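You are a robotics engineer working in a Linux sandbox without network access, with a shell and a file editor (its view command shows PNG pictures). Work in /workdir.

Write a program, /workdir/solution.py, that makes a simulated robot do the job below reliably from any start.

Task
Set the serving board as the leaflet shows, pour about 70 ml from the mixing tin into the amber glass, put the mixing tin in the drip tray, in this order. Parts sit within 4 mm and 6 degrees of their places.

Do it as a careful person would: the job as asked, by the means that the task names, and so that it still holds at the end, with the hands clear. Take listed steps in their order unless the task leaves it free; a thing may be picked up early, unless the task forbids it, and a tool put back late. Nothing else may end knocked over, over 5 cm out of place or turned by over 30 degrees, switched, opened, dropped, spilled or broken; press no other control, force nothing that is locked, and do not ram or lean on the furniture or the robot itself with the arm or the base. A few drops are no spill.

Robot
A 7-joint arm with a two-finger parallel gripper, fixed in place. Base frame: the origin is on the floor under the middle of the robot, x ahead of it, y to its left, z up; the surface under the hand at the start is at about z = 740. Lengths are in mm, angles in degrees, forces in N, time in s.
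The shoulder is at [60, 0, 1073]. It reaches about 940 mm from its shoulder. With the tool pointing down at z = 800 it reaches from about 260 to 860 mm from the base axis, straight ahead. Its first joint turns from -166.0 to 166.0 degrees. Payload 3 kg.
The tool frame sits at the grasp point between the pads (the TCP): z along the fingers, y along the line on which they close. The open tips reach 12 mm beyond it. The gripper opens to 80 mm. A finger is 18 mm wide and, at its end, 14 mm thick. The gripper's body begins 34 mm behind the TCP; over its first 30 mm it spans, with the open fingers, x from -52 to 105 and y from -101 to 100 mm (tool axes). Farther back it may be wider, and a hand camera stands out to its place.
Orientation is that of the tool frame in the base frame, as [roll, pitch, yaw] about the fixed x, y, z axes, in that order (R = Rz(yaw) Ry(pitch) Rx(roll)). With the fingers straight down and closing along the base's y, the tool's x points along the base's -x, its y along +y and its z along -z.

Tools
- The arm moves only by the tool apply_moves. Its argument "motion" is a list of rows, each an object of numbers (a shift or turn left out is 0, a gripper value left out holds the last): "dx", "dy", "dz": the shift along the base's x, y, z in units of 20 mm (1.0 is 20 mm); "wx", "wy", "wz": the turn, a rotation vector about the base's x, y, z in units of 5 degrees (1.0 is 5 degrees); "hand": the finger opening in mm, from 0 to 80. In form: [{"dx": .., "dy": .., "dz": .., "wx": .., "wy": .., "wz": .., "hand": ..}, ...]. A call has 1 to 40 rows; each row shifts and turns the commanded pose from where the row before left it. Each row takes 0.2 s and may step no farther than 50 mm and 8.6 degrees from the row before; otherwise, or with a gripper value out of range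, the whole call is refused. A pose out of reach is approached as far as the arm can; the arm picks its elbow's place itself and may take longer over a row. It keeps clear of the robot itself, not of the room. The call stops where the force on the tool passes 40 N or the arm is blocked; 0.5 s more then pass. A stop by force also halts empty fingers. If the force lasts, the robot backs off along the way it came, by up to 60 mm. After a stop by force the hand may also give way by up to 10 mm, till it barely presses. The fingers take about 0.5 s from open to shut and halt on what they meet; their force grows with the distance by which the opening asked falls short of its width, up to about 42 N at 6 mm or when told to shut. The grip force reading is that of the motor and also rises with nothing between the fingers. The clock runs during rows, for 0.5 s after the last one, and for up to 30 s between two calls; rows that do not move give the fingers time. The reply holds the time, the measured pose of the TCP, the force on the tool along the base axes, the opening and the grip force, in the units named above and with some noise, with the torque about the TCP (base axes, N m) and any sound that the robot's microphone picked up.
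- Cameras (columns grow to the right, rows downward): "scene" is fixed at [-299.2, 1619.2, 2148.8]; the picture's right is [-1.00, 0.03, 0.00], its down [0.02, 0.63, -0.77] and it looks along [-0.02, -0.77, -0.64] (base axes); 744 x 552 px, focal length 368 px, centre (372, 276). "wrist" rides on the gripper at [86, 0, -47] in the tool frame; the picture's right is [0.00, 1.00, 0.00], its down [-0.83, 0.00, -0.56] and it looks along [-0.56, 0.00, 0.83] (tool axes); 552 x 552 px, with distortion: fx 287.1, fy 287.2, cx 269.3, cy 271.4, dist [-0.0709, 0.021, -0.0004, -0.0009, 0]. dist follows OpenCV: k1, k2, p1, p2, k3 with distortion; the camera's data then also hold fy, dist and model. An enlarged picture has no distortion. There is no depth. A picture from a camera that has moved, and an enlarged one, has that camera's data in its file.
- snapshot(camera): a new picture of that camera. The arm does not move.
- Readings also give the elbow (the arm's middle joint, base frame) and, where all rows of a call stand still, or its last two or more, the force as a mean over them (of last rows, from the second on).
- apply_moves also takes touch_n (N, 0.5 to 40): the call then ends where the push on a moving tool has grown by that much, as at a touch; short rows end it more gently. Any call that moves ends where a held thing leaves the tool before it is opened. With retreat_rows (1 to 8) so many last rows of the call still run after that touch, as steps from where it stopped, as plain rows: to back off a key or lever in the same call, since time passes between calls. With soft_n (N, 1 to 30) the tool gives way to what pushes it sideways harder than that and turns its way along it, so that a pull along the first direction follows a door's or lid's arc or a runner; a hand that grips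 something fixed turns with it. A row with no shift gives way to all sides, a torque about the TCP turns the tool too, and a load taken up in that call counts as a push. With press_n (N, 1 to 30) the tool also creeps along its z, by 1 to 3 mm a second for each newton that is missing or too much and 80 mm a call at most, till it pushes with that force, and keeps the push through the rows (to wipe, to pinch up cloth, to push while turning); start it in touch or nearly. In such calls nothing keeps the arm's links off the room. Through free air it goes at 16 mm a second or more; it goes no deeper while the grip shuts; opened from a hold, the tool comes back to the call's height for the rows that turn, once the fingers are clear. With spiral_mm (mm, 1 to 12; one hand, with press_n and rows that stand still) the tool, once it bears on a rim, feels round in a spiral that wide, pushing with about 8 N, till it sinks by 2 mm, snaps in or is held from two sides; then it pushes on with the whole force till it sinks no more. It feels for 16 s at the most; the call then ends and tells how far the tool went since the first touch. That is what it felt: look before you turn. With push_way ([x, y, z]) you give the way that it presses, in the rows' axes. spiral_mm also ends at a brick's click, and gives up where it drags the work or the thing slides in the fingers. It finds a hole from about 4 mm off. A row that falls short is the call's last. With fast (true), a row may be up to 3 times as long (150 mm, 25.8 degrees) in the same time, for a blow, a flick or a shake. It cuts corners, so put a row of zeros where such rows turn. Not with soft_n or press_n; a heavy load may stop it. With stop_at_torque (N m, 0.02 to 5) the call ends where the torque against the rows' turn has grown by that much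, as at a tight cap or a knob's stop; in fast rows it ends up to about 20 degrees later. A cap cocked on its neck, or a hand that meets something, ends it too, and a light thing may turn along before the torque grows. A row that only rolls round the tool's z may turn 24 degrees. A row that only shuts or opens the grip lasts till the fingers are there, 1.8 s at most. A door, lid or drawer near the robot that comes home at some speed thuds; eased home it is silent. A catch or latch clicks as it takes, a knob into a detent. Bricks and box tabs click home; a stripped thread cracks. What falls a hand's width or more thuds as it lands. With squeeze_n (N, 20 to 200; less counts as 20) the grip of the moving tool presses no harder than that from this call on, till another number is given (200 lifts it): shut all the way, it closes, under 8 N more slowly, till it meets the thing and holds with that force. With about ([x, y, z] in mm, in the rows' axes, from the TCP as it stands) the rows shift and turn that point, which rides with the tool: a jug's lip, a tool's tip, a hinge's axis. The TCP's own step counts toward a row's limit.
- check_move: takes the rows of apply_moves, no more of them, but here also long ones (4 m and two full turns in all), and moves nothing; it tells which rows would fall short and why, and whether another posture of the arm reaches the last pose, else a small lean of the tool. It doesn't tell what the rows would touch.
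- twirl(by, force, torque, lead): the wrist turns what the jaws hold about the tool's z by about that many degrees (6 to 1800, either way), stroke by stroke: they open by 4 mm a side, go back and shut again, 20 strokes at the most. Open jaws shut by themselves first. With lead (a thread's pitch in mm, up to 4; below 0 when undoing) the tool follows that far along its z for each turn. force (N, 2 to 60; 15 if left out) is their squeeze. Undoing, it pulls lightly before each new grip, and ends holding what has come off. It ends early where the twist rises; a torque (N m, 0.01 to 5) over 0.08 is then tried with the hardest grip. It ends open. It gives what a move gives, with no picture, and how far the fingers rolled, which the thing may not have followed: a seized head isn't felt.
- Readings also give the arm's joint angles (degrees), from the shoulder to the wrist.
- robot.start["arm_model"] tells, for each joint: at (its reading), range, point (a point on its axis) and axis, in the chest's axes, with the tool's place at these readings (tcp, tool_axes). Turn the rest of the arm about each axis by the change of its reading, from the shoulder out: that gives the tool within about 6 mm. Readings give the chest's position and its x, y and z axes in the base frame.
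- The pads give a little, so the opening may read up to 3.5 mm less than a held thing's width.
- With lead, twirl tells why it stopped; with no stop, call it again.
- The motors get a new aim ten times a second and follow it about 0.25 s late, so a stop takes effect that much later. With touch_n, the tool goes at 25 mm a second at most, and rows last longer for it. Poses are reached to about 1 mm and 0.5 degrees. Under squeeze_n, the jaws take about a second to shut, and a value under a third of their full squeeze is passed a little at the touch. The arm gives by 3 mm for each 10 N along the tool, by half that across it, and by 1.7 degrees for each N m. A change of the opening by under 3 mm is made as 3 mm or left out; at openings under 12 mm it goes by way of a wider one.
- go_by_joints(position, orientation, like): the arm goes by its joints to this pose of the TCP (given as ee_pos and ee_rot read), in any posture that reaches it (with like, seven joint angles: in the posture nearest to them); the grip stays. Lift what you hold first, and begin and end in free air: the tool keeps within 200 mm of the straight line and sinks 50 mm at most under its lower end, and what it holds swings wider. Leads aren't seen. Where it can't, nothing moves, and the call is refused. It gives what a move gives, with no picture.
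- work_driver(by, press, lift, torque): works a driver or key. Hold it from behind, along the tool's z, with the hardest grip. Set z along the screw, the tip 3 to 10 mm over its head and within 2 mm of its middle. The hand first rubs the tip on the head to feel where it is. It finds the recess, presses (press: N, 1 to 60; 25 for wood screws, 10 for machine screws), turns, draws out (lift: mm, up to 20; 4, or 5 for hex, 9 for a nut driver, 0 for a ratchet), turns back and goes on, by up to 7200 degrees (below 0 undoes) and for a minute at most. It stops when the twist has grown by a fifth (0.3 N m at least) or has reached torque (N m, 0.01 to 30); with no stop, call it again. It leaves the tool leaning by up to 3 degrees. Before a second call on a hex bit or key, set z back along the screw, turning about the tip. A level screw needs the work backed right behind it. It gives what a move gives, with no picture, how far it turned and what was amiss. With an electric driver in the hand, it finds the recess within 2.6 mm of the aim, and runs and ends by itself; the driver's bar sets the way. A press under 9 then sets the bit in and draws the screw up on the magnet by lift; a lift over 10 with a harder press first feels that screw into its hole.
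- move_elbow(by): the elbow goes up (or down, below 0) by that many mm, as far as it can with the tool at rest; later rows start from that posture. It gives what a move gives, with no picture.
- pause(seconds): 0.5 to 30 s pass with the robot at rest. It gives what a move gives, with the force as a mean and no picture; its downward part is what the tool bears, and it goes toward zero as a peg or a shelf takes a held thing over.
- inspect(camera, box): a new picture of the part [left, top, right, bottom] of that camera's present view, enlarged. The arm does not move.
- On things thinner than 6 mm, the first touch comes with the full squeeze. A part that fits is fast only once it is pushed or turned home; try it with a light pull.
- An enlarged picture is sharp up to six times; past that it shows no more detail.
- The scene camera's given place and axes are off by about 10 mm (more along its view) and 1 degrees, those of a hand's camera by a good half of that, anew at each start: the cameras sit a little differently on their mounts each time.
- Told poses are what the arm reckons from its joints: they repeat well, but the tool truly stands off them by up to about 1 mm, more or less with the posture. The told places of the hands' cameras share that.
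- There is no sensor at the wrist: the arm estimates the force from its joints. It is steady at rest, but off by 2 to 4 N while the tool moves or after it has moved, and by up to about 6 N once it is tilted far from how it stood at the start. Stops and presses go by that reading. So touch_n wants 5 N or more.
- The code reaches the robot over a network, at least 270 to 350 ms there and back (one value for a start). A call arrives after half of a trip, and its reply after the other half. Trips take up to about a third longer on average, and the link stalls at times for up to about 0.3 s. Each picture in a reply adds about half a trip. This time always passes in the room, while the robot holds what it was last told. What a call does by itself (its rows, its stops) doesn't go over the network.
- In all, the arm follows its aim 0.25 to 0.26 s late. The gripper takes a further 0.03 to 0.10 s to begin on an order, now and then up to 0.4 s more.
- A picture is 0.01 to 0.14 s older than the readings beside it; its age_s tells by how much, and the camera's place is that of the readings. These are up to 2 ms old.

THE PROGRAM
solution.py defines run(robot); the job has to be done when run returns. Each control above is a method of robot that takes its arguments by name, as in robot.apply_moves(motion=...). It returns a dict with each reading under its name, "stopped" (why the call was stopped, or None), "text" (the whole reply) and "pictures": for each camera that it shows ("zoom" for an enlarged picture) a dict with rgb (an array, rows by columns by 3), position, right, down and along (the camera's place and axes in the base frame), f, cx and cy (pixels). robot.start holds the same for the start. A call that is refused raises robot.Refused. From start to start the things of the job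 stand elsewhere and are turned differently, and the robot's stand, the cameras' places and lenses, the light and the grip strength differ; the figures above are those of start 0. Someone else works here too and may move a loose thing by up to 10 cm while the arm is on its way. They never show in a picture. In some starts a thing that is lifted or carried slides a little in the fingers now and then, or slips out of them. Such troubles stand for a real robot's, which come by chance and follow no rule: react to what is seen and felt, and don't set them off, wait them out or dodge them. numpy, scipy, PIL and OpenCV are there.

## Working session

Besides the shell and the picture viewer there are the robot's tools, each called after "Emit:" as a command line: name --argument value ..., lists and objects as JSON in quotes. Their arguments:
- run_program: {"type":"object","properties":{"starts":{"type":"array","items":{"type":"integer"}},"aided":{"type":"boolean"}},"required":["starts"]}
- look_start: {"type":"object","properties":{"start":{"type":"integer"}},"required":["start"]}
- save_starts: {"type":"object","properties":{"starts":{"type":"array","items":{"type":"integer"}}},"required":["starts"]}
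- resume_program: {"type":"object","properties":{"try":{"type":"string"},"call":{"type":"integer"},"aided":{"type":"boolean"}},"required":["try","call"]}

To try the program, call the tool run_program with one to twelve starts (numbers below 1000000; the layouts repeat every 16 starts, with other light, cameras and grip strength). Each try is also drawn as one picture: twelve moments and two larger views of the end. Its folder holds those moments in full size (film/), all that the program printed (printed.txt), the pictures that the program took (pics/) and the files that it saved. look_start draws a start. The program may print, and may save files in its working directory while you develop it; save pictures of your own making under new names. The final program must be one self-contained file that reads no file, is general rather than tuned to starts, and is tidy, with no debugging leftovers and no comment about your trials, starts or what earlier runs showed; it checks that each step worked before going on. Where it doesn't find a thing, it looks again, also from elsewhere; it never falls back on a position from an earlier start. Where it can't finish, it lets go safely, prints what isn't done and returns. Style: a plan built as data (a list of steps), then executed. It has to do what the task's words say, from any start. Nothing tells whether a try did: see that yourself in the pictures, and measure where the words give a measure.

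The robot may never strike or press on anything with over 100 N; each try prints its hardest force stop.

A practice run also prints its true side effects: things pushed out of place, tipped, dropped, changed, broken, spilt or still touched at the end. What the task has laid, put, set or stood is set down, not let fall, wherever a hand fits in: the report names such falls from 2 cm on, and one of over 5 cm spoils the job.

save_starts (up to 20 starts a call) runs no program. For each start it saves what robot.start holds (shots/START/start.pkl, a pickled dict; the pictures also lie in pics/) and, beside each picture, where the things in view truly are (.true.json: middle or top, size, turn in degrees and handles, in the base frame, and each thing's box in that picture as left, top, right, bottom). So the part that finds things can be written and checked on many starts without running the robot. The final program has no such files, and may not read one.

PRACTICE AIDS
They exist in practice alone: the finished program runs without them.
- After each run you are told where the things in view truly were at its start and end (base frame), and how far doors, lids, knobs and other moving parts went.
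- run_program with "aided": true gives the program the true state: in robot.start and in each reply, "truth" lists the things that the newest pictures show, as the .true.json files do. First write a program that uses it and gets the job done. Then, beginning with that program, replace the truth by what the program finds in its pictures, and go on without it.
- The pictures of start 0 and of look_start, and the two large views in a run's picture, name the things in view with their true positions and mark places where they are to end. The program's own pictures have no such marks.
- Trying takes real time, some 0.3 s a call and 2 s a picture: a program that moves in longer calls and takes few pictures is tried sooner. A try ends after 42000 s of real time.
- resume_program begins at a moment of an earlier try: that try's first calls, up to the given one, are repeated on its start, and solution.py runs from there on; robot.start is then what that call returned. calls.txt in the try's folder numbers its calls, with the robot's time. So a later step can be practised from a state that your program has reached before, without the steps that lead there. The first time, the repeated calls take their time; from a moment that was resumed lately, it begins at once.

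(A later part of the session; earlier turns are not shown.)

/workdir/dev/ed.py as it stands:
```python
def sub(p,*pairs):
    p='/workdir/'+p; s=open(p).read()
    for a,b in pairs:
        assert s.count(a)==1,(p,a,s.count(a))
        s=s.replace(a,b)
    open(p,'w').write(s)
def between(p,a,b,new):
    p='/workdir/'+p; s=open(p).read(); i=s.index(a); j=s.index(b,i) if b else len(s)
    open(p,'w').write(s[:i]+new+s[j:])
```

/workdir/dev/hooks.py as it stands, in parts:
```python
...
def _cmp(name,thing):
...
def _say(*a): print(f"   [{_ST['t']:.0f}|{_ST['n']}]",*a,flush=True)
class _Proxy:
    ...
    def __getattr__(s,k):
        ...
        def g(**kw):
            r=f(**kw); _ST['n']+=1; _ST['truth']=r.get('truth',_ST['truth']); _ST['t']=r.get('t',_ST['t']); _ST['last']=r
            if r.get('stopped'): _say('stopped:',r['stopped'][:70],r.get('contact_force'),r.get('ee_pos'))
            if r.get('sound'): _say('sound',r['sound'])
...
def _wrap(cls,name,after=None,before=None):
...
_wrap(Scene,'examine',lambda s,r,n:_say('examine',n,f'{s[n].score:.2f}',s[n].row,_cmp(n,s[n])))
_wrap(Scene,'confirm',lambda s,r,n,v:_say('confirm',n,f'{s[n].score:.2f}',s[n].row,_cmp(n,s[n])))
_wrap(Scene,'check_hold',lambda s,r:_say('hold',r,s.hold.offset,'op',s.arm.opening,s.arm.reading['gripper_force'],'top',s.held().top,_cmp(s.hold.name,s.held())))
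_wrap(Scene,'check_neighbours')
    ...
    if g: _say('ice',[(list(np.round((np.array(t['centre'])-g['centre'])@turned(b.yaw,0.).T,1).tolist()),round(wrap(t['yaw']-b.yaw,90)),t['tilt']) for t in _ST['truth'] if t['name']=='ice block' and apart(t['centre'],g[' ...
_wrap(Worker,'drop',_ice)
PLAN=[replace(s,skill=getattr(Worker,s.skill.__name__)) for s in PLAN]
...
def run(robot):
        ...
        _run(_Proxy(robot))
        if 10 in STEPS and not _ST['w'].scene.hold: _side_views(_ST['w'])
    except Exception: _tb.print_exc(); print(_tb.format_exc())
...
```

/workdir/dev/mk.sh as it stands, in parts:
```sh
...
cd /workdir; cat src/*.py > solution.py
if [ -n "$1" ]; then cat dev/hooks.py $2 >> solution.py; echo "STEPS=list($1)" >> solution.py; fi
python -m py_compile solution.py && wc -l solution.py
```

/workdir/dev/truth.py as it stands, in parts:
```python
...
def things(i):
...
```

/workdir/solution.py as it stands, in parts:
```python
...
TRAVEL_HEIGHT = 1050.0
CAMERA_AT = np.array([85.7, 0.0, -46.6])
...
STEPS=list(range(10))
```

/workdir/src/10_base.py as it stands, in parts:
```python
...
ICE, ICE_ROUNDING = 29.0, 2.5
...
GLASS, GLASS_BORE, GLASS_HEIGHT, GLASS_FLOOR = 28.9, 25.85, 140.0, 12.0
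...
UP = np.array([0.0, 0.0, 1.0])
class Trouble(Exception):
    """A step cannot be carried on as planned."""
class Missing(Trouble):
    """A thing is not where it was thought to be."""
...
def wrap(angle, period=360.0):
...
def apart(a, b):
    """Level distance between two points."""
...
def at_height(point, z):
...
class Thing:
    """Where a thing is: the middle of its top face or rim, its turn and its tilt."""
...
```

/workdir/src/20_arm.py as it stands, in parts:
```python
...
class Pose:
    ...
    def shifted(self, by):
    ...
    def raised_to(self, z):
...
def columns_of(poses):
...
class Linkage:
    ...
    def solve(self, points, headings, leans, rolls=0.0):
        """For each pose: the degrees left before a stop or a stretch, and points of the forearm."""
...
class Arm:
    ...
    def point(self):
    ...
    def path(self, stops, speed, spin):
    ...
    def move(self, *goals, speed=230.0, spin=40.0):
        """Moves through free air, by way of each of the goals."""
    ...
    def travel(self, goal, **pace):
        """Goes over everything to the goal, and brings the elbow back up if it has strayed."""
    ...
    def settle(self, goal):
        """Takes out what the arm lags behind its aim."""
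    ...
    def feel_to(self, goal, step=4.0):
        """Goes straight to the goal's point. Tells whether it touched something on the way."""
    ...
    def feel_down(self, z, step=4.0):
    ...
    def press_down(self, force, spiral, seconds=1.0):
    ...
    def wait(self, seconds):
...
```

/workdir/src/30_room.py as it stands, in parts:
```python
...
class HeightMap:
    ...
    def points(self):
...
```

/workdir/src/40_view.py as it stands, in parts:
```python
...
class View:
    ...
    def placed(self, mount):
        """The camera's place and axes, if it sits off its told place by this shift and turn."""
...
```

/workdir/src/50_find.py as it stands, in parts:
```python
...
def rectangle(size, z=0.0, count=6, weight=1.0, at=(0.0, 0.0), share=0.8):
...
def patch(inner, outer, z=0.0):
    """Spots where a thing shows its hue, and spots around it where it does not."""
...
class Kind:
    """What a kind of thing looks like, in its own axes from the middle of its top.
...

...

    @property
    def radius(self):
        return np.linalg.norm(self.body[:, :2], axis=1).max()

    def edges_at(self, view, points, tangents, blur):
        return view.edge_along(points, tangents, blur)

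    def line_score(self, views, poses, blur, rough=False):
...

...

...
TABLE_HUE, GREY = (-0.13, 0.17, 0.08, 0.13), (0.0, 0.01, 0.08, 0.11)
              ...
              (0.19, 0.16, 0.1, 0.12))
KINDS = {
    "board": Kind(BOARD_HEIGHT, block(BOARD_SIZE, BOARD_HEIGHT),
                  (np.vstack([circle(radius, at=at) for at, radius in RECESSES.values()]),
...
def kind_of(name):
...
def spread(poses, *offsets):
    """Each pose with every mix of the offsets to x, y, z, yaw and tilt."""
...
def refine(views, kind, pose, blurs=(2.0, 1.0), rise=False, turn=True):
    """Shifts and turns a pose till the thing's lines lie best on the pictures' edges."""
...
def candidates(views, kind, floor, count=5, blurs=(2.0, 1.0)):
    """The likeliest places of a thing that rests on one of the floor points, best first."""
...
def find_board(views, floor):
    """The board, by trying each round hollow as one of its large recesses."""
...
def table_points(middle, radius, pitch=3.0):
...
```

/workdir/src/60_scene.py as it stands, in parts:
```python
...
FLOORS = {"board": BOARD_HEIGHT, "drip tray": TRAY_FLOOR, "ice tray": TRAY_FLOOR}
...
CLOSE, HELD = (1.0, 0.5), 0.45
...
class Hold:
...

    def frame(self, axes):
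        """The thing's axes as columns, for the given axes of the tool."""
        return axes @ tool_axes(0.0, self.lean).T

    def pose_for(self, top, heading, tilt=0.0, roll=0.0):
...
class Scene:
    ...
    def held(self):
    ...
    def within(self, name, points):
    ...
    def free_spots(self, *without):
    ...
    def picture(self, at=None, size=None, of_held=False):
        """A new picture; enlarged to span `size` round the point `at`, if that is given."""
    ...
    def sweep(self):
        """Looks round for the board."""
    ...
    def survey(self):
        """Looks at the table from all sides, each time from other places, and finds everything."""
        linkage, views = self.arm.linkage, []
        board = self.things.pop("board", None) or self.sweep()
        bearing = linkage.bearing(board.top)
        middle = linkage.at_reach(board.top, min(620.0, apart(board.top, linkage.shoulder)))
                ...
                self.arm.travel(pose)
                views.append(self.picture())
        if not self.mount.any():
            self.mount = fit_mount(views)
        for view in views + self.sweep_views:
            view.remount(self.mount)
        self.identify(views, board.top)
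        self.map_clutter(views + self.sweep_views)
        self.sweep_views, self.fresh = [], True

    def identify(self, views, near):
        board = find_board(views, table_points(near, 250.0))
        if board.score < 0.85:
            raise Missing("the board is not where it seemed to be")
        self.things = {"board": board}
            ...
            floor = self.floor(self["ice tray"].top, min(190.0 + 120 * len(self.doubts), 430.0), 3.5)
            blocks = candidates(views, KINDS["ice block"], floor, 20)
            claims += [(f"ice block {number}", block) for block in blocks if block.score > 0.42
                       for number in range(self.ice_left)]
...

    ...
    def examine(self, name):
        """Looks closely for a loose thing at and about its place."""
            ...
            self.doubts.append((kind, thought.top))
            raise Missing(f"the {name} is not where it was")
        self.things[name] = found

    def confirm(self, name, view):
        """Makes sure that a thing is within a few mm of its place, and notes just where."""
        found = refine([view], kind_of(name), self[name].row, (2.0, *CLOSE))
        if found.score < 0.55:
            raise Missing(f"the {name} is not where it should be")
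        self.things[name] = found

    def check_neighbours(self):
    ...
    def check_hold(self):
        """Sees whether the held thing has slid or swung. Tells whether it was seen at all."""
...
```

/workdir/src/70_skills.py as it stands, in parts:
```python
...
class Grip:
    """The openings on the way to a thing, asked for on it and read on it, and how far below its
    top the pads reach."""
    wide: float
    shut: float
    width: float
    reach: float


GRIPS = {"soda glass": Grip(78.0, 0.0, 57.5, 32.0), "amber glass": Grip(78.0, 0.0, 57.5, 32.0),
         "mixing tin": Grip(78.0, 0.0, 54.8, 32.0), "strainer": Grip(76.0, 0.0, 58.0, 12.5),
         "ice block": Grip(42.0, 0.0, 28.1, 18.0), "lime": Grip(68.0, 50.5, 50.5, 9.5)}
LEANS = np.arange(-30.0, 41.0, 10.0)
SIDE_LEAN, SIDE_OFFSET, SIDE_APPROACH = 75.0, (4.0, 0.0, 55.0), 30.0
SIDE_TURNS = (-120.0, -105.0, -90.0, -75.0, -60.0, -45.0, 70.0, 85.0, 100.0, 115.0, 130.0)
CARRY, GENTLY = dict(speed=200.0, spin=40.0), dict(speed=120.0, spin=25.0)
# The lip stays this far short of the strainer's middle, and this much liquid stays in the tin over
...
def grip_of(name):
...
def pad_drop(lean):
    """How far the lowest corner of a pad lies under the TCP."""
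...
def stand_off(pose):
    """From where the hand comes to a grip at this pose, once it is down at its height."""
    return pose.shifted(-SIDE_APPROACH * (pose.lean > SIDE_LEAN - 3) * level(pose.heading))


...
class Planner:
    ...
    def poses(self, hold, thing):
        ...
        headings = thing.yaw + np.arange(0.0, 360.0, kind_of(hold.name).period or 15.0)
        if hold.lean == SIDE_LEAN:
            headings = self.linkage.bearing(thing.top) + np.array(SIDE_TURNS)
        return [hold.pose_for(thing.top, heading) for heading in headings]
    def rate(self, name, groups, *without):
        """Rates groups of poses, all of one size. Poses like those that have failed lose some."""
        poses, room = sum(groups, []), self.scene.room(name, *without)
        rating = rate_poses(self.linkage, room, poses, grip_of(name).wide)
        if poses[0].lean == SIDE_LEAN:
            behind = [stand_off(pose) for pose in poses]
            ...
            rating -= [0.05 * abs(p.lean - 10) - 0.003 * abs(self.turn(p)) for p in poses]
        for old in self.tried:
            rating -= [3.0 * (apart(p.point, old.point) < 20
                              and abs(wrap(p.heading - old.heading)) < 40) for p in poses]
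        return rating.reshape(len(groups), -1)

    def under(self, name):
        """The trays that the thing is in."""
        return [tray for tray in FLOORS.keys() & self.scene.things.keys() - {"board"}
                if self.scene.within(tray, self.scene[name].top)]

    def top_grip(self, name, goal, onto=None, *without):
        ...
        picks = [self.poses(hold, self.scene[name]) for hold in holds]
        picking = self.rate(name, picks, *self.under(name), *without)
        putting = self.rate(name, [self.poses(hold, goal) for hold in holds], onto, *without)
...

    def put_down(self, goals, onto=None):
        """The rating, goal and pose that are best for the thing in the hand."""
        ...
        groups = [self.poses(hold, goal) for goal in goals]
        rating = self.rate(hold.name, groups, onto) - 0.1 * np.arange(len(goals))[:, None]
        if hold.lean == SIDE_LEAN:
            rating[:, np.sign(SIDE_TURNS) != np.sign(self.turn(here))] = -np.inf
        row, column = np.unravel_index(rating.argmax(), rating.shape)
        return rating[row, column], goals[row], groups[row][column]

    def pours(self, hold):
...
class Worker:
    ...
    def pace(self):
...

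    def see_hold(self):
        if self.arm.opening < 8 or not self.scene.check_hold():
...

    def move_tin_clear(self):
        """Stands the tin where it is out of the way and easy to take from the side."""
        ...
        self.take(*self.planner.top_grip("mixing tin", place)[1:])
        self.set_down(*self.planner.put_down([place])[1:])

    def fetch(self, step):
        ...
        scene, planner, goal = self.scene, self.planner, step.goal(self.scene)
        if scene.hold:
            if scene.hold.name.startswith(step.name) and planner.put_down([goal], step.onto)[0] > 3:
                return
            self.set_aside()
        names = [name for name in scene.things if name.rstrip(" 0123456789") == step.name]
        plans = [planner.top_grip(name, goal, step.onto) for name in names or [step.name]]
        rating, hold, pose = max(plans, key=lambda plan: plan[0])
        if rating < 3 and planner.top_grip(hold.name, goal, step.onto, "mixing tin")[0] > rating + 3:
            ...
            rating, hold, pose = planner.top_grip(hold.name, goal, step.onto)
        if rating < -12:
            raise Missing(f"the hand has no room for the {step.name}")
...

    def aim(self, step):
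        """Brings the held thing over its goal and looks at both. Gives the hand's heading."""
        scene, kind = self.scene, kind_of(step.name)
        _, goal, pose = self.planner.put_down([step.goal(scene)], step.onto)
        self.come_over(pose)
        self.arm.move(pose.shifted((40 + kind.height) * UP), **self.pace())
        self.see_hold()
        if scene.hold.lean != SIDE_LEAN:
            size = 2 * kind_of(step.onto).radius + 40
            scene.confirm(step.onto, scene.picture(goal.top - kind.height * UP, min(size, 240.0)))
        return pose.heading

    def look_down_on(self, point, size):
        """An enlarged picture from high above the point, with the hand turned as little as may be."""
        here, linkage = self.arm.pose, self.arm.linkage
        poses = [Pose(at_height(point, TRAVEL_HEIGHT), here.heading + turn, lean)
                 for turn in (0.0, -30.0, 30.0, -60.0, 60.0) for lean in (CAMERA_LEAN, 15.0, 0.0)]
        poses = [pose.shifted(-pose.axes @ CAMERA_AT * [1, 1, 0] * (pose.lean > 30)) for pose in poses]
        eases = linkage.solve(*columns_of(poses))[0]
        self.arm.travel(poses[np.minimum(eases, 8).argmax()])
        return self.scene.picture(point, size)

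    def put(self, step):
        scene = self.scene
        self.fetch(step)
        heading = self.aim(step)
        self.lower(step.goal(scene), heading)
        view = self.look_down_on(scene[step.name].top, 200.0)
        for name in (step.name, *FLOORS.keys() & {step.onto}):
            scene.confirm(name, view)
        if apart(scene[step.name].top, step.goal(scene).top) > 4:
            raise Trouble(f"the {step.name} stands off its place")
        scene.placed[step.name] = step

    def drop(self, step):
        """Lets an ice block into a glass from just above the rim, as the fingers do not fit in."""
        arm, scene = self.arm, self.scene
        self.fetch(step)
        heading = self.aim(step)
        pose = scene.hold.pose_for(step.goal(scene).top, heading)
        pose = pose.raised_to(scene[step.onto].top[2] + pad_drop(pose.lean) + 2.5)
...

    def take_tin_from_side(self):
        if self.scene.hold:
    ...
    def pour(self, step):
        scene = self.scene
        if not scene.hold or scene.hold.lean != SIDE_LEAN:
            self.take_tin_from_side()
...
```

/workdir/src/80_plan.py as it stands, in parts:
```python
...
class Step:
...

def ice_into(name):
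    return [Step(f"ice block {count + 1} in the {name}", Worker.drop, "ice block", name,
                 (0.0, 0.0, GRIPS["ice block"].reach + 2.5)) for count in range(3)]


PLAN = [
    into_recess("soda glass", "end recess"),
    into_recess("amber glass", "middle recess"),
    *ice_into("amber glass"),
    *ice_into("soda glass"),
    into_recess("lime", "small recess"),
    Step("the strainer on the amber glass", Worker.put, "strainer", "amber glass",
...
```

```bash
cd /workdir; python - <<'E'
import sys; sys.path.insert(0,'dev')
from ed import *
sub('src/50_find.py',('''KINDS = {
''','''ICE_FROM_ABOVE = Kind(ICE, None, (rectangle((ICE, ICE), -ICE_ROUNDING, 8, share=0.75),),
                      patch(9, 50), GREY, 90.0)
KINDS = {
'''))
sub('src/60_scene.py',('''    def frame(self, axes):
''','''    @property
    def sideways(self):
        return self.lean > 58

    def frame(self, axes):
'''),('''        self.identify(views, board.top)
''','''        self.identify(views, closer, board)
'''),('''        linkage, views = self.arm.linkage, []
        board = self.things.pop("board", None) or self.sweep()
''','''        linkage, views, closer = self.arm.linkage, [], []
        ice_tray = self.things.get("ice tray") if self.ice_left else None
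        board = self.things.pop("board", None) or self.sweep()
'''),('''                views.append(self.picture())
''','''                views.append(self.picture())
                if ice_tray:
                    closer.append(self.picture(ice_tray.top, 440.0))
'''),('''    def identify(self, views, near):
        board = find_board(views, table_points(near, 250.0))
        if board.score < 0.85:
''','''    def identify(self, views, closer, board):
        board = max(find_board(views, table_points(board.top, 250.0)),
                    refine(views, KINDS["board"], board.row), key=lambda thing: thing.score)
        if board.score < (0.65 if self.placed else 0.85):
'''),('''            blocks = candidates(views, KINDS["ice block"], floor, 20)
''','''            blocks = candidates(closer or views, KINDS["ice block"], floor, 20)
'''),('''    def confirm(self, name, view):
        """Makes sure that a thing is within a few mm of its place, and notes just where."""
        found = refine([view], kind_of(name), self[name].row, (2.0, *CLOSE))
        if found.score < 0.55:
            raise Missing(f"the {name} is not where it should be")
        self.things[name] = found
''','''    def confirm(self, name, view, rise=False):
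        """Makes sure that a thing is within a few mm of its place, and tells just where."""
        found = refine([view], kind_of(name), self[name].row, (2.0, *CLOSE), rise)
        if found.score < 0.55:
            raise Missing(f"the {name} is not where it should be")
        return found
'''))
sub('src/70_skills.py',
('''    """The openings on the way to a thing, asked for on it and read on it, and how far below its
    top the pads reach."""
    wide: float
    shut: float
    width: float
    reach: float
''','''    """The openings on the way to a thing, asked for on it and read on it, how far below its top
    the pads reach, and how far past its place it may be pushed when it is set down."""
    wide: float
    shut: float
    width: float
    reach: float
    push: float = 3.0
'''),('Grip(68.0, 50.5, 50.5, 9.5)}','Grip(68.0, 50.5, 50.5, 9.5, 0.0)}'),
('''(pose.lean > SIDE_LEAN - 3)''','''(pose.lean > 58)'''),
('''        if hold.lean == SIDE_LEAN:
            headings =''','''        if hold.sideways:
            headings ='''),
('''        if poses[0].lean == SIDE_LEAN:''','''        if poses[0].lean > 58:'''),
('''        rating = self.rate(hold.name, groups, onto) - 0.1 * np.arange(len(goals))[:, None]
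        if hold.lean == SIDE_LEAN:
            rating[:, np.sign(SIDE_TURNS) != np.sign(self.turn(here))] = -np.inf
        row, column = np.unravel_index(rating.argmax(), rating.shape)
''','''        rating = self.rate(hold.name, groups, onto)
        if hold.sideways:
            rating[:, np.sign(SIDE_TURNS) != np.sign(self.turn(here))] = -np.inf
        liking = rating - 0.5 * np.sqrt(np.arange(len(goals)))[:, None]
        row, column = np.unravel_index(liking.argmax(), rating.shape)
'''))
between('src/70_skills.py','    def see_hold(self):','    def move_tin_clear','''    def holds_on(self):
        """Whether the thing is still in the hand. A soft thing cannot be felt there."""
        grip = grip_of(self.scene.hold.name)
        return self.scene.check_hold() if grip.shut else abs(self.arm.opening - grip.width) < 5

    def see_hold(self):
        """Notes how the thing sits in the hand. Ice only has to be there, as it is let fall."""
        name = self.scene.hold.name
        if not self.holds_on():
            raise Trouble(f"the {name} has left the hand")
        if not grip_of(name).shut and not name.startswith("ice"):
            self.scene.check_hold()

    def let_go(self):
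        scene, name = self.scene, self.scene.hold.name
        scene.things[name], scene.hold = scene.held(), None
        self.arm.grip(grip_of(name).wide)

    def take(self, hold, planned):
        """Looks closely at a thing, grips it, lifts it a little and makes sure of the hold."""
        arm, scene, name, grip = self.arm, self.scene, hold.name, grip_of(hold.name)
        thought, hover = scene[name], stand_off(planned)
        peak = thought.points(kind_of(name).body)[:, 2].max()
        arm.grip(grip.wide)
        self.come_over(hover)
        arm.move(hover.raised_to(peak + max(45, 105 - (hover.axes @ CAMERA_AT)[2])))
        thing = scene.examine(name)
        if apart(thing.top, thought.top) > 9 or abs(thing.tilt - thought.tilt) > 20:
            raise Trouble(f"the {name} has shifted")
        if thing.tilt or kind_of(name).period:
            pose = min(self.planner.poses(hold, thing),
                       key=lambda p: abs(wrap(p.heading - planned.heading)))
        else:
            pose = hold.pose_for(thing.top, planned.heading)
        arm.settle(stand_off(pose).raised_to(peak + 24))
        if apart(scene.confirm(name, scene.picture(thing.top, 100.0)).top, thing.top) > 5:
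            raise Trouble(f"the {name} has shifted")
        if arm.feel_down(pose.point[2]) or (hold.sideways and arm.feel_to(pose)):
            raise Trouble(f"the hand met something on its way to the {name}")
        arm.settle(pose)
        arm.grip(grip.shut)
        if abs(arm.opening - grip.width) > 2.5:
            arm.grip(grip.wide)
            raise Trouble(f"the fingers did not close well on the {name}")
        scene.hold, self.origin, depth = hold, scene.things.pop(name), hold.offset[2]
        arm.move(pose.shifted(45 * UP), **GENTLY)
        self.see_hold()
        if depth - hold.offset[2] > 0.5 * grip.reach:
            arm.feel_down(pose.point[2])
            self.let_go()
            raise Trouble(f"the {name} has slid too far in the fingers")

    def lower(self, goal, heading):
        """Lowers the held thing till it bears, and lets go once it is down at the goal."""
        arm, scene, name = self.arm, self.scene, self.scene.hold.name
        pose = scene.hold.pose_for(goal.top, heading)

        def short():
            return scene.held().top[2] - goal.top[2]

        arm.settle(pose.shifted(30 * UP))
        arm.feel_down(pose.point[2] - grip_of(name).push, step=2.5)
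        if short() > 3:
            self.see_hold()
        if short() > 5 and name.endswith("glass"):
            arm.press_down(force=8.0, spiral=4.0)
        if short() > 5:
            raise Missing(f"the {name} does not go down to its place")
        self.let_go()
        scene[name].top[2] = goal.top[2]

    def spots(self, name, near):
        """Free places on the table for a thing, the nearest first."""
        spots = sorted(self.scene.free_spots(name), key=lambda spot: apart(spot, near))
        if not spots:
            raise Trouble(f"there is no free place for the {name}")
        return [Thing(spot + kind_of(name).height * UP, 30.0 * n) for n, spot in enumerate(spots)]

    def set_aside(self, places=None):
        """Sets the held thing down by feel; at or near where it was, unless places are given."""
        arm, name = self.arm, self.scene.hold.name
        places = places or [self.origin][bool(self.origin.tilt):] + self.spots(name, self.origin.top)
        rating, _, pose = self.planner.put_down(places[:160], *self.planner.under(places[0]))
        if rating < UNFIT:
            raise Trouble(f"the hand has no room to set the {name} down")
        arm.travel(pose.raised_to(TRAVEL_HEIGHT), **self.pace())
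        arm.move(pose.shifted(35 * UP), **self.pace())
        arm.feel_down(pose.point[2] - 2 * grip_of(name).push, step=2.5)
        self.let_go()
        self.rise()

''')
sub('src/70_skills.py',('''        self.set_down(*self.planner.put_down([place])[1:])
''','''        self.set_aside([place])
'''),('''    def under(self, name):
        """The trays that the thing is in."""
        return [tray for tray in FLOORS.keys() & self.scene.things.keys() - {"board"}
                if self.scene.within(tray, self.scene[name].top)]
''','''    def under(self, thing):
        """The trays that the thing is in."""
        return [tray for tray in FLOORS.keys() & self.scene.things.keys() - {"board"}
                if self.scene.within(tray, thing.top)]
'''),('*self.under(name), *without','*self.under(self.scene[name]), *without'),
('def put_down(self, goals, onto=None):','def put_down(self, goals, *onto):'),('self.rate(hold.name, groups, onto)','self.rate(hold.name, groups, *onto)'),
('if rating < -12:','if rating < UNFIT:'),
('CARRY, GENTLY =','UNFIT = -7.0\nCARRY, GENTLY ='))
between('src/70_skills.py','    def aim(self, step):','    def take_tin_from_side','''    def aim(self, step):
        """Brings the held thing over its goal and looks at both. Gives the hand's heading."""
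        scene, kind = self.scene, kind_of(step.name)
        _, goal, pose = self.planner.put_down([step.goal(scene)], step.onto)
        self.come_over(pose)
        self.arm.move(pose.shifted(160 * UP), **self.pace())
        self.see_hold()
        if not scene.hold.sideways:
            size = min(2 * kind_of(step.onto).radius + 40, 240.0)
            view = scene.picture(goal.top - kind.height * UP, size)
            scene.things[step.onto] = scene.confirm(step.onto, view)
        return pose.heading

    def look_down_on(self, point, size):
        """An enlarged picture from straight above the point, with the hand turned little."""
        here, linkage = self.arm.pose, self.arm.linkage
        poses = [Pose(at_height(point, TRAVEL_HEIGHT), here.heading + turn, lean)
                 for turn in sorted(range(-150, 181, 30), key=abs) for lean in (20.0, 34.0, 5.0)]
        poses = [pose.shifted(-pose.axes @ CAMERA_AT * [1, 1, 0]) for pose in poses]
        rating = np.minimum(linkage.solve(*columns_of(poses))[0], 8) - self.planner.worn(poses)
        pose = poses[rating.argmax()]
        self.arm.travel(pose)
        self.planner.tried.append(pose)
        return self.scene.picture(point, size)

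    def put(self, step):
        scene = self.scene
        self.fetch(step)
        heading = self.aim(step)
        self.lower(step.goal(scene), heading)
        self.rise()
        view = self.look_down_on(scene[step.name].top, 200.0)
        if step.onto in FLOORS:
            scene.things[step.onto] = scene.confirm(step.onto, view)
        seen, goal = scene.confirm(step.name, view, rise=True), step.goal(scene)
        scene.things[step.name] = scene.confirm(step.name, view)
        if apart(seen.top, goal.top) > 3.5 or abs(seen.top[2] - goal.top[2]) > 7:
            raise Missing(f"the {step.name} stands off its place")
        scene.placed[step.name] = step

    def drop(self, step):
        """Lets an ice block into a glass from just above the rim, as the fingers do not fit in."""
        arm, scene = self.arm, self.scene
        self.fetch(step)
        heading = self.aim(step)
        pose = scene.hold.pose_for(step.goal(scene).top, heading)
        pose = pose.raised_to(scene[step.onto].top[2] + pad_drop(pose.lean) + 2.5)
        arm.settle(pose.shifted(30 * UP))
        if arm.feel_down(pose.point[2]):
            raise Missing(f"the ice block does not pass the rim of the {step.onto}")
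        arm.settle(pose)
        self.see_hold()
        name = scene.hold.name
        self.let_go()
        del scene.things[name]
        scene.ice_left -= 1

    def see_ice(self, step):
        """Makes sure that the stack of ice in a glass has the height that it should."""
        scene, aside = self.scene, np.arange(-9.0, 9.1, 0.5)
        view = self.look_down_on(step.goal(scene).top, 80.0)
        poses = spread(step.goal(scene).row, aside, aside, 0, np.arange(-45.0, 45.0, 3.0), 0)
        scores = ICE_FROM_ABOVE.line_score([view], poses, 0.4)
        if scores.max() < 0.62:
            raise Trouble(f"the top ice block is not seen in the {step.onto}")

''')
sub('src/70_skills.py',('''        for old in self.tried:
            rating -= [3.0 * (apart(p.point, old.point) < 20
                              and abs(wrap(p.heading - old.heading)) < 40) for p in poses]
        return rating.reshape(len(groups), -1)
''','''        return (rating - self.worn(poses)).reshape(len(groups), -1)

    def worn(self, poses):
        """What poses lose for being like those that have been tried in this step."""
        return [3.0 * sum(apart(p.point, old.point) < 20 and abs(wrap(p.heading - old.heading)) < 40
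                          for old in self.tried) for p in poses]
'''),(' Poses like those that have failed lose some."""','"""'),
('''        if not scene.hold or scene.hold.lean != SIDE_LEAN:''','''        if not (scene.hold and scene.hold.sideways):'''),
('''        if scene.hold:
            name, grip = scene.hold.name, grip_of(scene.hold.name)
            arm.wait(0.6)
            if arm.opening < 8 or (grip.shut and not scene.check_hold()):
                scene.things[name], scene.hold = self.origin, None
                arm.grip(grip.wide)
''','''        if scene.hold:
            arm.wait(0.6)
            if not self.holds_on():
                arm.grip(grip_of(scene.hold.name).wide)
                scene.things[scene.hold.name], scene.hold = self.origin, None
'''))
sub('src/60_scene.py',('''            raise Missing(f"the {name} is not where it was")
        self.things[name] = found
''','''            raise Missing(f"the {name} is not where it was")
        self.things[name] = found
        return found
'''))
between('src/80_plan.py','def ice_into','PLAN = [','''def ice_into(name):
    steps = []
    for count in (1, 2, 3):
        steps += [Step(f"ice block {count} into the {name}", Worker.drop, "ice block", name,
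                       (0.0, 0.0, GRIPS["ice block"].reach + 2.5)),
                  Step(f"a stack of {count} in the {name}", Worker.see_ice, "ice block", name,
                       (0.0, 0.0, GLASS_FLOOR + count * ICE - GLASS_HEIGHT))]
    return steps


''')
sub('dev/hooks.py',('''_wrap(Scene,'confirm',lambda s,r,n,v:_say('confirm',n,f'{s[n].score:.2f}',s[n].row,_cmp(n,s[n])))''','''_wrap(Scene,'confirm',lambda s,r,n,v,**k:_say('confirm',n,f'{r.score:.2f}',r.row,_cmp(n,r)))'''),
("s.hold.offset,'op'","s.hold.offset,round(s.hold.lean,1),'op'"),
("_wrap(Worker,'drop',_ice)","_wrap(Worker,'see_ice',_ice); _wrap(Worker,'drop')\n_wrap(Worker,'let_go',before=lambda w:_say('release',w.scene.held().top,_cmp(w.scene.hold.name,w.scene.held()),'j',np.round(w.arm.reading['joint angles'][:3])))"),
("if 10 in STEPS","if 16 in STEPS"),("stopped'][:70]","stopped'][8:60]"))
E
grep -n "SIDE_LEAN\|58" src/*.py; dev/mk.sh '[1,14,15,16,17]'
```

```text
src/60_scene.py:26:        return self.lean > 58
src/70_skills.py:19:         "mixing tin": Grip(78.0, 0.0, 54.8, 32.0), "strainer": Grip(76.0, 0.0, 58.0, 12.5),
src/70_skills.py:22:SIDE_LEAN, SIDE_OFFSET, SIDE_APPROACH = 75.0, (4.0, 0.0, 55.0), 30.0
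src/70_skills.py:50:    return pose.shifted(-SIDE_APPROACH * (pose.lean > 58) * level(pose.heading))
src/70_skills.py:86:        if poses[0].lean > 58:
src/70_skills.py:138:        hold = Hold("mixing tin", SIDE_LEAN, np.array(SIDE_OFFSET))
1651 solution.py
```

Emit:
run_program --starts '[0,2,3,5]' --aided true

```text
start 0: the program ran to its end; ended at 496 s after 264 calls; force stops 0; side effects: none; picture: runs/014_start0/film.png
truly, at the start (base frame, mm): serving board middle [634.0, 179.0, 752.0], turned -86.0 degrees; amber glass middle [755.0, 392.0, 810.0], turned -177.0 degrees; soda glass middle [752.0, 201.0, 810.0], turned -73.0 degrees; ice block middle [478.0, 461.0, 758.0], turned -104.0 degrees; ice block middle [463.0, 403.0, 758.0], turned -104.0 degrees; ice block middle [536.0, 447.0, 758.0], turned -104.0 degrees; ice block middle [522.0, 389.0, 758.0], turned -104.0 degrees; ice block middle [594.0, 433.0, 758.0], turned -104.0 degrees; ice block middle [580.0, 374.0, 758.0], turned -104.0 degrees; cone strainer middle [482.0, -71.0, 758.0], turned 7.0 degrees; garnish lime middle [449.0, 139.0, 752.0], turned 168.0 degrees; mixing tin middle [564.0, -85.0, 803.0], turned 4.0 degrees; serve drips top [797.0, 37.0, 744.0], turned 173.0 degrees
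truly, at the end (base frame, mm): serving board middle [634.0, 179.0, 752.0], turned -86.0 degrees; amber glass middle [644.0, 159.0, 822.0], turned -84.0 degrees; soda glass middle [752.0, 201.0, 810.0], turned -73.0 degrees; ice block middle [478.0, 461.0, 758.0], turned -104.0 degrees; ice block middle [463.0, 403.0, 758.0], turned -104.0 degrees; ice block middle [536.0, 447.0, 758.0], turned -104.0 degrees; ice block middle [522.0, 389.0, 758.0], turned -104.0 degrees; ice block middle [594.0, 433.0, 758.0], turned -104.0 degrees; ice block middle [580.0, 374.0, 758.0], turned -104.0 degrees; cone strainer middle [644.0, 159.0, 884.0], turned -61.0 degrees; garnish lime middle [649.0, 87.0, 764.0], turned 81.0 degrees; mixing tin middle [470.0, 183.0, 803.0], turned 49.0 degrees; serve drips top [797.0, 37.0, 744.0], turned 173.0 degrees; strainer rest middle [472.0, -7.0, 760.0], turned -67.0 degrees; bitters box middle [595.0, -155.0, 756.0], turned -90.0 degrees; shipping label middle [728.0, -200.0, 815.0], turned -90.0 degrees
tin 1.14 [469.7 183.1 865.    0.    0. ]  err [ 0.7  0.1 -0.5] yaw 42 tilt 0
   [298|150] confirm mixing tin 1.18 [469.7 183.1 865.    0.    0. ]  err [ 0.7  0.1 -0.5] yaw 42 tilt 0
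Trouble with 70 ml in the amber glass: the fingers did not close well on the mixing tin.
   [316|158] take mixing tin [ 4.  0. 55.] lean 75 turn -120
   [321|163] examine mixing tin 1.14 [469.2 182.7 865.    0.    0. ]  err [ 0.2 -0.3 -0.5] yaw 41 tilt 0
   [323|165] confirm mixing tin 1.17 [469.4 183.  865.    0.    0. ]  err [ 0.4 -0.  -0.5] yaw 41 tilt 0
Trouble with 70 ml in the amber glass: the fingers did not close well on the mixing tin.
   [341|173] take mixing tin [ 4.  0. 55.] lean 75 turn -120
   [346|178] examine mixing tin 1.13 [469.5 182.7 865.    0.    0. ]  err [ 0.5 -0.3 -0.5] yaw 41 tilt 0
   [350|182] confirm mixing tin 1.17 [469.4 182.9 865.    0.    0. ]  err [ 0.4 -0.1 -0.5] yaw 41 tilt 0
Trouble with 70 ml in the amber glass: the fingers did not close well on the mixing tin.
   [368|190] take mixing tin [ 4.  0. 55.] lean 75 turn -120
   [374|195] examine mixing tin 1.13 [470.3 182.7 865.    0.    0. ]  err [ 0.3 -0.3 -0.5] yaw 41 tilt 0
   [378|199] confirm mixing tin 1.17 [470.  182.7 865.    0.    0. ]  err [ 0.  -0.3 -0.5] yaw 41 tilt 0
Trouble with 70 ml in the amber glass: the fingers did not close well on the mixing tin.
   [395|207] take mixing tin [ 4.  0. 55.] lean 75 turn -120
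   [401|212] examine mixing tin 1.13 [470.3 182.5 865.    0.    0. ]  err [ 0.3 -0.5 -0.5] yaw 41 tilt 0
   [405|216] confirm mixing tin 1.16 [470.3 182.9 865.    0.    0. ]  err [ 0.3 -0.1 -0.5] yaw 41 tilt 0
Trouble with 70 ml in the amber glass: the fingers did not close well on the mixing tin.
   [421|223] take mixing tin [ 4.  0. 55.] lean 75 turn -120
   [427|228] examine mixing tin 1.12 [470.5 182.9 865.    0.    0. ]  err [ 0.5  0.9 -0.5] yaw 41 tilt 0
   [431|232] confirm mixing tin 1.17 [470.7 182.7 865.    0.    0. ]  err [ 0.7  0.7 -0.5] yaw 41 tilt 0
Trouble with 70 ml in the amber glass: the fingers did not close well on the mixing tin.
   [447|239] take mixing tin [ 4.  0. 55.] lean 75 turn -120
   [453|244] examine mixing tin 1.16 [470.8 182.7 865.    0.    0. ]  err [ 0.8 -0.3 -0.5] yaw 41 tilt 0
   [457|248] confirm mixing tin 1.17 [470.8 182.7 865.    0.    0. ]  err [ 0.8 -0.3 -0.5] yaw 41 tilt 0
Trouble with 70 ml in the amber glass: the fingers did not close well on the mixing tin.
Not done: 70 ml in the amber glass; the mixing tin in the drip tray.

start 2: the program ran to its end; ended at 539 s after 319 calls; force stops 0; side effects: none; picture: runs/014_start2/film.png
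truly, at the start (base frame, mm): serving board middle [214.0, 567.0, 752.0], turned -45.0 degrees; amber glass middle [316.0, 664.0, 810.0], turned 50.0 degrees; soda glass middle [122.0, 471.0, 810.0], turned 77.0 degrees; ice block middle [-36.0, 683.0, 758.0], turned -38.0 degrees; ice block middle [11.0, 647.0, 758.0], turned -38.0 degrees; ice block middle [0.0, 731.0, 758.0], turned -38.0 degrees; ice block middle [48.0, 694.0, 758.0], turned -38.0 degrees; ice block middle [37.0, 778.0, 758.0], turned -38.0 degrees; ice block middle [84.0, 742.0, 758.0], turned -38.0 degrees; cone strainer middle [325.0, 411.0, 762.0], turned -140.0 degrees; garnish lime middle [403.0, 595.0, 752.0], turned 105.0 degrees; mixing tin middle [382.0, 341.0, 803.0], turned -48.0 degrees; serve drips top [431.0, 443.0, 744.0], turned 46.0 degrees
truly, at the end (base frame, mm): serving board middle [214.0, 567.0, 752.0], turned -45.0 degrees; amber glass middle [234.0, 560.0, 822.0], turned 65.0 degrees; soda glass middle [122.0, 471.0, 810.0], turned 77.0 degrees; ice block middle [-36.0, 683.0, 758.0], turned -38.0 degrees; ice block middle [11.0, 647.0, 758.0], turned -38.0 degrees; ice block middle [0.0, 731.0, 758.0], turned -38.0 degrees; ice block middle [48.0, 694.0, 758.0], turned -38.0 degrees; ice block middle [37.0, 778.0, 758.0], turned -38.0 degrees; ice block middle [84.0, 742.0, 758.0], turned -38.0 degrees; cone strainer middle [234.0, 560.0, 884.0], turned -155.0 degrees; garnish lime middle [287.0, 509.0, 764.0], turned -150.0 degrees; mixing tin middle [241.0, 693.0, 803.0], turned 42.0 degrees; serve drips top [431.0, 443.0, 744.0], turned 46.0 degrees; strainer rest middle [276.0, 346.0, 760.0], turned -45.0 degrees; drip tray middle [431.0, 443.0, 746.0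], turned 46.0 degrees; bitters box middle [460.0, 311.0, 756.0], turned -45.0 degrees
 [239.9 692.5 865.    0.    0. ]  err [-0.1  0.5 -0.5] yaw -42 tilt 0
   [334|194] confirm mixing tin 1.27 [240.  692.2 865.    0.    0. ]  err [-0.   0.2 -0.5] yaw -42 tilt 0
Trouble with 70 ml in the amber glass: the fingers did not close well on the mixing tin.
   [352|202] take mixing tin [ 4.  0. 55.] lean 75 turn -90
   [358|208] examine mixing tin 1.23 [239.9 692.4 865.    0.    0. ]  err [-0.1  0.4 -0.5] yaw -42 tilt 0
   [362|212] confirm mixing tin 1.26 [239.9 692.5 865.    0.    0. ]  err [-0.1  0.5 -0.5] yaw -42 tilt 0
Trouble with 70 ml in the amber glass: the fingers did not close well on the mixing tin.
   [379|220] take mixing tin [ 4.  0. 55.] lean 75 turn -90
   [385|226] examine mixing tin 1.25 [240.  692.7 865.    0.    0. ]  err [-0.   0.7 -0.5] yaw -42 tilt 0
   [389|230] confirm mixing tin 1.28 [240.  692.6 865.    0.    0. ]  err [-0.   0.6 -0.5] yaw -42 tilt 0
Trouble with 70 ml in the amber glass: the fingers did not close well on the mixing tin.
   [405|237] take mixing tin [ 4.  0. 55.] lean 75 turn -90
   [412|243] examine mixing tin 1.26 [240.2 692.7 865.    0.    0. ]  err [-0.8  0.7 -0.5] yaw -42 tilt 0
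   [415|247] confirm mixing tin 1.28 [240.  692.9 865.    0.    0. ]  err [-1.   0.9 -0.5] yaw -42 tilt 0
Trouble with 70 ml in the amber glass: the fingers did not close well on the mixing tin.
   [432|255] take mixing tin [ 4.  0. 55.] lean 75 turn -90
   [439|261] examine mixing tin 1.26 [240.2 693.2 865.    0.    0. ]  err [-0.8  0.2 -0.5] yaw -42 tilt 0
   [442|265] confirm mixing tin 1.27 [240.4 693.4 865.    0.    0. ]  err [-0.6  0.4 -0.5] yaw -42 tilt 0
Trouble with 70 ml in the amber glass: the fingers did not close well on the mixing tin.
   [459|273] take mixing tin [ 4.  0. 55.] lean 75 turn -90
   [466|279] examine mixing tin 1.25 [240.1 693.2 865.    0.    0. ]  err [-0.9  0.2 -0.5] yaw -42 tilt 0
   [469|283] confirm mixing tin 1.30 [240.4 693.2 865.    0.    0. ]  err [-0.6  0.2 -0.5] yaw -42 tilt 0
Trouble with 70 ml in the amber glass: the fingers did not close well on the mixing tin.
   [486|291] take mixing tin [ 4.  0. 55.] lean 75 turn -90
   [493|297] examine mixing tin 1.25 [240.5 693.5 865.    0.    0. ]  err [-0.5  0.5 -0.5] yaw -42 tilt 0
   [497|301] confirm mixing tin 1.26 [240.2 693.5 865.    0.    0. ]  err [-0.8  0.5 -0.5] yaw -42 tilt 0
Trouble with 70 ml in the amber glass: the fingers did not close well on the mixing tin.
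Not done: 70 ml in the amber glass; the mixing tin in the drip tray.

start 3: the program ran to its end; ended at 513 s after 272 calls; force stops 0; side effects: none; picture: runs/014_start3/film.png
truly, at the start (base frame, mm): serving board middle [349.0, 604.0, 752.0], turned -44.0 degrees; amber glass middle [336.0, 462.0, 810.0], turned -72.0 degrees; soda glass middle [301.0, 833.0, 810.0], turned -91.0 degrees; ice block middle [93.0, 694.0, 758.0], turned -39.0 degrees; ice block middle [140.0, 656.0, 758.0], turned -39.0 degrees; ice block middle [131.0, 741.0, 758.0], turned -39.0 degrees; ice block middle [178.0, 703.0, 758.0], turned -39.0 degrees; ice block middle [168.0, 787.0, 758.0], turned -39.0 degrees; ice block middle [215.0, 750.0, 758.0], turned -39.0 degrees; cone strainer middle [211.0, 588.0, 762.0], turned 72.0 degrees; garnish lime middle [542.0, 471.0, 752.0], turned -154.0 degrees; mixing tin middle [461.0, 785.0, 803.0], turned -14.0 degrees; serve drips top [565.0, 628.0, 744.0], turned -66.0 degrees
truly, at the end (base frame, mm): serving board middle [349.0, 604.0, 752.0], turned -44.0 degrees; amber glass middle [371.0, 598.0, 822.0], turned -70.0 degrees; soda glass middle [301.0, 833.0, 810.0], turned -91.0 degrees; ice block middle [93.0, 694.0, 758.0], turned -39.0 degrees; ice block middle [140.0, 656.0, 758.0], turned -39.0 degrees; ice block middle [131.0, 741.0, 758.0], turned -39.0 degrees; ice block middle [178.0, 703.0, 758.0], turned -39.0 degrees; ice block middle [168.0, 787.0, 758.0], turned -39.0 degrees; ice block middle [215.0, 750.0, 758.0], turned -39.0 degrees; cone strainer middle [371.0, 598.0, 884.0], turned 103.0 degrees; garnish lime middle [424.0, 546.0, 764.0], turned 118.0 degrees; mixing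 tin middle [261.0, 536.0, 803.0], turned -73.0 degrees; serve drips top [565.0, 628.0, 744.0], turned -66.0 degrees; strainer rest middle [417.0, 417.0, 760.0], turned -45.0 degrees; whiskey stones box middle [523.0, 304.0, 753.0], turned -45.0 degrees; bitters box middle [601.0, 382.0, 756.0], turned -45.0 degrees
6 536.3 865.    0.    0. ]  err [-0.4  1.3 -0.5] yaw -17 tilt 0
   [316|161] confirm mixing tin 1.25 [259.1 535.9 865.    0.    0. ]  err [-0.9  0.9 -0.5] yaw -17 tilt 0
Trouble with 70 ml in the amber glass: the fingers did not close well on the mixing tin.
   [332|167] take mixing tin [ 4.  0. 55.] lean 75 turn -120
   [338|172] examine mixing tin 1.20 [259.8 536.6 865.    0.    0. ]  err [-0.2  1.6 -0.5] yaw -17 tilt 0
   [342|176] confirm mixing tin 1.25 [259.4 536.2 865.    0.    0. ]  err [-0.6  1.2 -0.5] yaw -17 tilt 0
Trouble with 70 ml in the amber glass: the fingers did not close well on the mixing tin.
   [357|182] take mixing tin [ 4.  0. 55.] lean 75 turn -120
   [363|187] examine mixing tin 1.20 [259.9 536.6 865.    0.    0. ]  err [-0.1  1.6 -0.5] yaw -17 tilt 0
   [366|190] confirm mixing tin 1.23 [259.7 536.3 865.    0.    0. ]  err [-0.3  1.3 -0.5] yaw -17 tilt 0
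Trouble with 70 ml in the amber glass: the fingers did not close well on the mixing tin.
   [384|198] take mixing tin [ 4.  0. 55.] lean 75 turn -120
   [389|203] examine mixing tin 1.21 [259.7 536.7 865.    0.    0. ]  err [-0.3  1.7 -0.5] yaw -17 tilt 0
   [394|207] confirm mixing tin 1.25 [259.6 536.3 865.    0.    0. ]  err [-0.4  1.3 -0.5] yaw -17 tilt 0
Trouble with 70 ml in the amber glass: the fingers did not close well on the mixing tin.
   [411|215] take mixing tin [ 4.  0. 55.] lean 75 turn -120
   [417|220] examine mixing tin 1.22 [259.8 536.7 865.    0.    0. ]  err [-0.2  1.7 -0.5] yaw -17 tilt 0
   [421|224] confirm mixing tin 1.24 [259.7 536.6 865.    0.    0. ]  err [-0.3  1.6 -0.5] yaw -17 tilt 0
Trouble with 70 ml in the amber glass: the fingers did not close well on the mixing tin.
   [439|232] take mixing tin [ 4.  0. 55.] lean 75 turn -120
   [444|237] examine mixing tin 1.21 [260.3 537.2 865.    0.    0. ]  err [-0.7  1.2 -0.5] yaw -17 tilt 0
   [448|241] confirm mixing tin 1.26 [260.4 536.9 865.    0.    0. ]  err [-0.6  0.9 -0.5] yaw -17 tilt 0
Trouble with 70 ml in the amber glass: the fingers did not close well on the mixing tin.
   [466|249] take mixing tin [ 4.  0. 55.] lean 75 turn -120
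   [472|254] examine mixing tin 1.21 [260.4 536.9 865.    0.    0. ]  err [-0.6  0.9 -0.5] yaw -17 tilt 0
   [475|257] confirm mixing tin 1.26 [259.9 536.9 865.    0.    0. ]  err [-1.1  0.9 -0.5] yaw -17 tilt 0
Trouble with 70 ml in the amber glass: the fingers did not close well on the mixing tin.
Not done: 70 ml in the amber glass; the mixing tin in the drip tray.

start 5: the program ran to its end; ended at 484 s after 271 calls; force stops 0; side effects: none; picture: runs/014_start5/film.png
truly, at the start (base frame, mm): serving board middle [263.0, 641.0, 752.0], turned -42.0 degrees; amber glass middle [361.0, 737.0, 810.0], turned 19.0 degrees; soda glass middle [181.0, 568.0, 810.0], turned 33.0 degrees; ice block middle [21.0, 766.0, 758.0], turned -51.0 degrees; ice block middle [59.0, 719.0, 758.0], turned -51.0 degrees; ice block middle [68.0, 803.0, 758.0], turned -51.0 degrees; ice block middle [106.0, 757.0, 758.0], turned -51.0 degrees; ice block middle [115.0, 841.0, 758.0], turned -51.0 degrees; ice block middle [152.0, 794.0, 758.0], turned -51.0 degrees; cone strainer middle [449.0, 425.0, 762.0], turned -78.0 degrees; garnish lime middle [257.0, 479.0, 752.0], turned -52.0 degrees; mixing tin middle [440.0, 550.0, 803.0], turned 73.0 degrees; serve drips top [519.0, 648.0, 744.0], turned -45.0 degrees
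truly, at the end (base frame, mm): serving board middle [263.0, 641.0, 752.0], turned -42.0 degrees; amber glass middle [285.0, 635.0, 822.0], turned 157.0 degrees; soda glass middle [181.0, 568.0, 810.0], turned 33.0 degrees; ice block middle [21.0, 766.0, 758.0], turned -51.0 degrees; ice block middle [59.0, 719.0, 758.0], turned -51.0 degrees; ice block middle [68.0, 803.0, 758.0], turned -51.0 degrees; ice block middle [106.0, 757.0, 758.0], turned -51.0 degrees; ice block middle [115.0, 841.0, 758.0], turned -51.0 degrees; ice block middle [152.0, 794.0, 758.0], turned -51.0 degrees; cone strainer middle [286.0, 635.0, 884.0], turned -46.0 degrees; garnish lime middle [338.0, 585.0, 764.0], turned -49.0 degrees; mixing tin middle [532.0, 502.0, 803.0], turned 43.0 degrees; serve drips top [519.0, 648.0, 744.0], turned -45.0 degrees; strainer rest middle [346.0, 417.0, 760.0], turned -45.0 degrees; bitters box middle [530.0, 382.0, 756.0], turned -45.0 degrees; whiskey stones box middle [452.0, 304.0, 753.0], turned -45.0 degrees
 [530.1 502.  865.    0.    0. ]  err [-0.9  1.  -0.5] yaw -43 tilt 0
   [289|157] confirm mixing tin 1.29 [529.9 501.9 865.    0.    0. ]  err [-1.1  0.9 -0.5] yaw -43 tilt 0
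Trouble with 70 ml in the amber glass: the fingers did not close well on the mixing tin.
   [306|165] take mixing tin [ 4.  0. 55.] lean 75 turn -45
   [312|170] examine mixing tin 1.27 [530.1 501.6 865.    0.    0. ]  err [-0.9  0.6 -0.5] yaw -43 tilt 0
   [314|173] confirm mixing tin 1.29 [530.2 501.8 865.    0.    0. ]  err [-0.8  0.8 -0.5] yaw -43 tilt 0
Trouble with 70 ml in the amber glass: the fingers did not close well on the mixing tin.
   [332|181] take mixing tin [ 4.  0. 55.] lean 75 turn -45
   [337|186] examine mixing tin 1.27 [530.1 501.5 865.    0.    0. ]  err [-0.9  0.5 -0.5] yaw -43 tilt 0
   [341|190] confirm mixing tin 1.29 [530.5 501.6 865.    0.    0. ]  err [-0.5  0.6 -0.5] yaw -43 tilt 0
Trouble with 70 ml in the amber glass: the fingers did not close well on the mixing tin.
   [358|198] take mixing tin [ 4.  0. 55.] lean 75 turn -45
   [364|203] examine mixing tin 1.28 [530.1 501.9 865.    0.    0. ]  err [-0.9  0.9 -0.5] yaw -43 tilt 0
   [367|206] confirm mixing tin 1.28 [530.1 501.8 865.    0.    0. ]  err [-0.9  0.8 -0.5] yaw -43 tilt 0
Trouble with 70 ml in the amber glass: the fingers did not close well on the mixing tin.
   [384|214] take mixing tin [ 4.  0. 55.] lean 75 turn -45
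   [390|219] examine mixing tin 1.26 [530.2 501.6 865.    0.    0. ]  err [-0.8  0.6 -0.5] yaw -43 tilt 0
   [394|223] confirm mixing tin 1.28 [530.4 501.9 865.    0.    0. ]  err [-0.6  0.9 -0.5] yaw -43 tilt 0
Trouble with 70 ml in the amber glass: the fingers did not close well on the mixing tin.
   [410|230] take mixing tin [ 4.  0. 55.] lean 75 turn -45
   [415|235] examine mixing tin 1.28 [530.2 501.9 865.    0.    0. ]  err [-0.8  0.9 -0.5] yaw -43 tilt 0
   [419|239] confirm mixing tin 1.28 [530.2 501.1 865.    0.    0. ]  err [-0.8  0.1 -0.5] yaw -43 tilt 0
Trouble with 70 ml in the amber glass: the fingers did not close well on the mixing tin.
   [437|247] take mixing tin [ 4.  0. 55.] lean 75 turn -45
   [442|252] examine mixing tin 1.28 [530.7 502.1 865.    0.    0. ]  err [-1.3  1.1 -0.5] yaw -43 tilt 0
   [444|254] confirm mixing tin 1.29 [530.5 502.1 865.    0.    0. ]  err [-1.5  1.1 -0.5] yaw -43 tilt 0
Trouble with 70 ml in the amber glass: the fingers did not close well on the mixing tin.
Not done: 70 ml in the amber glass; the mixing tin in the drip tray.
```

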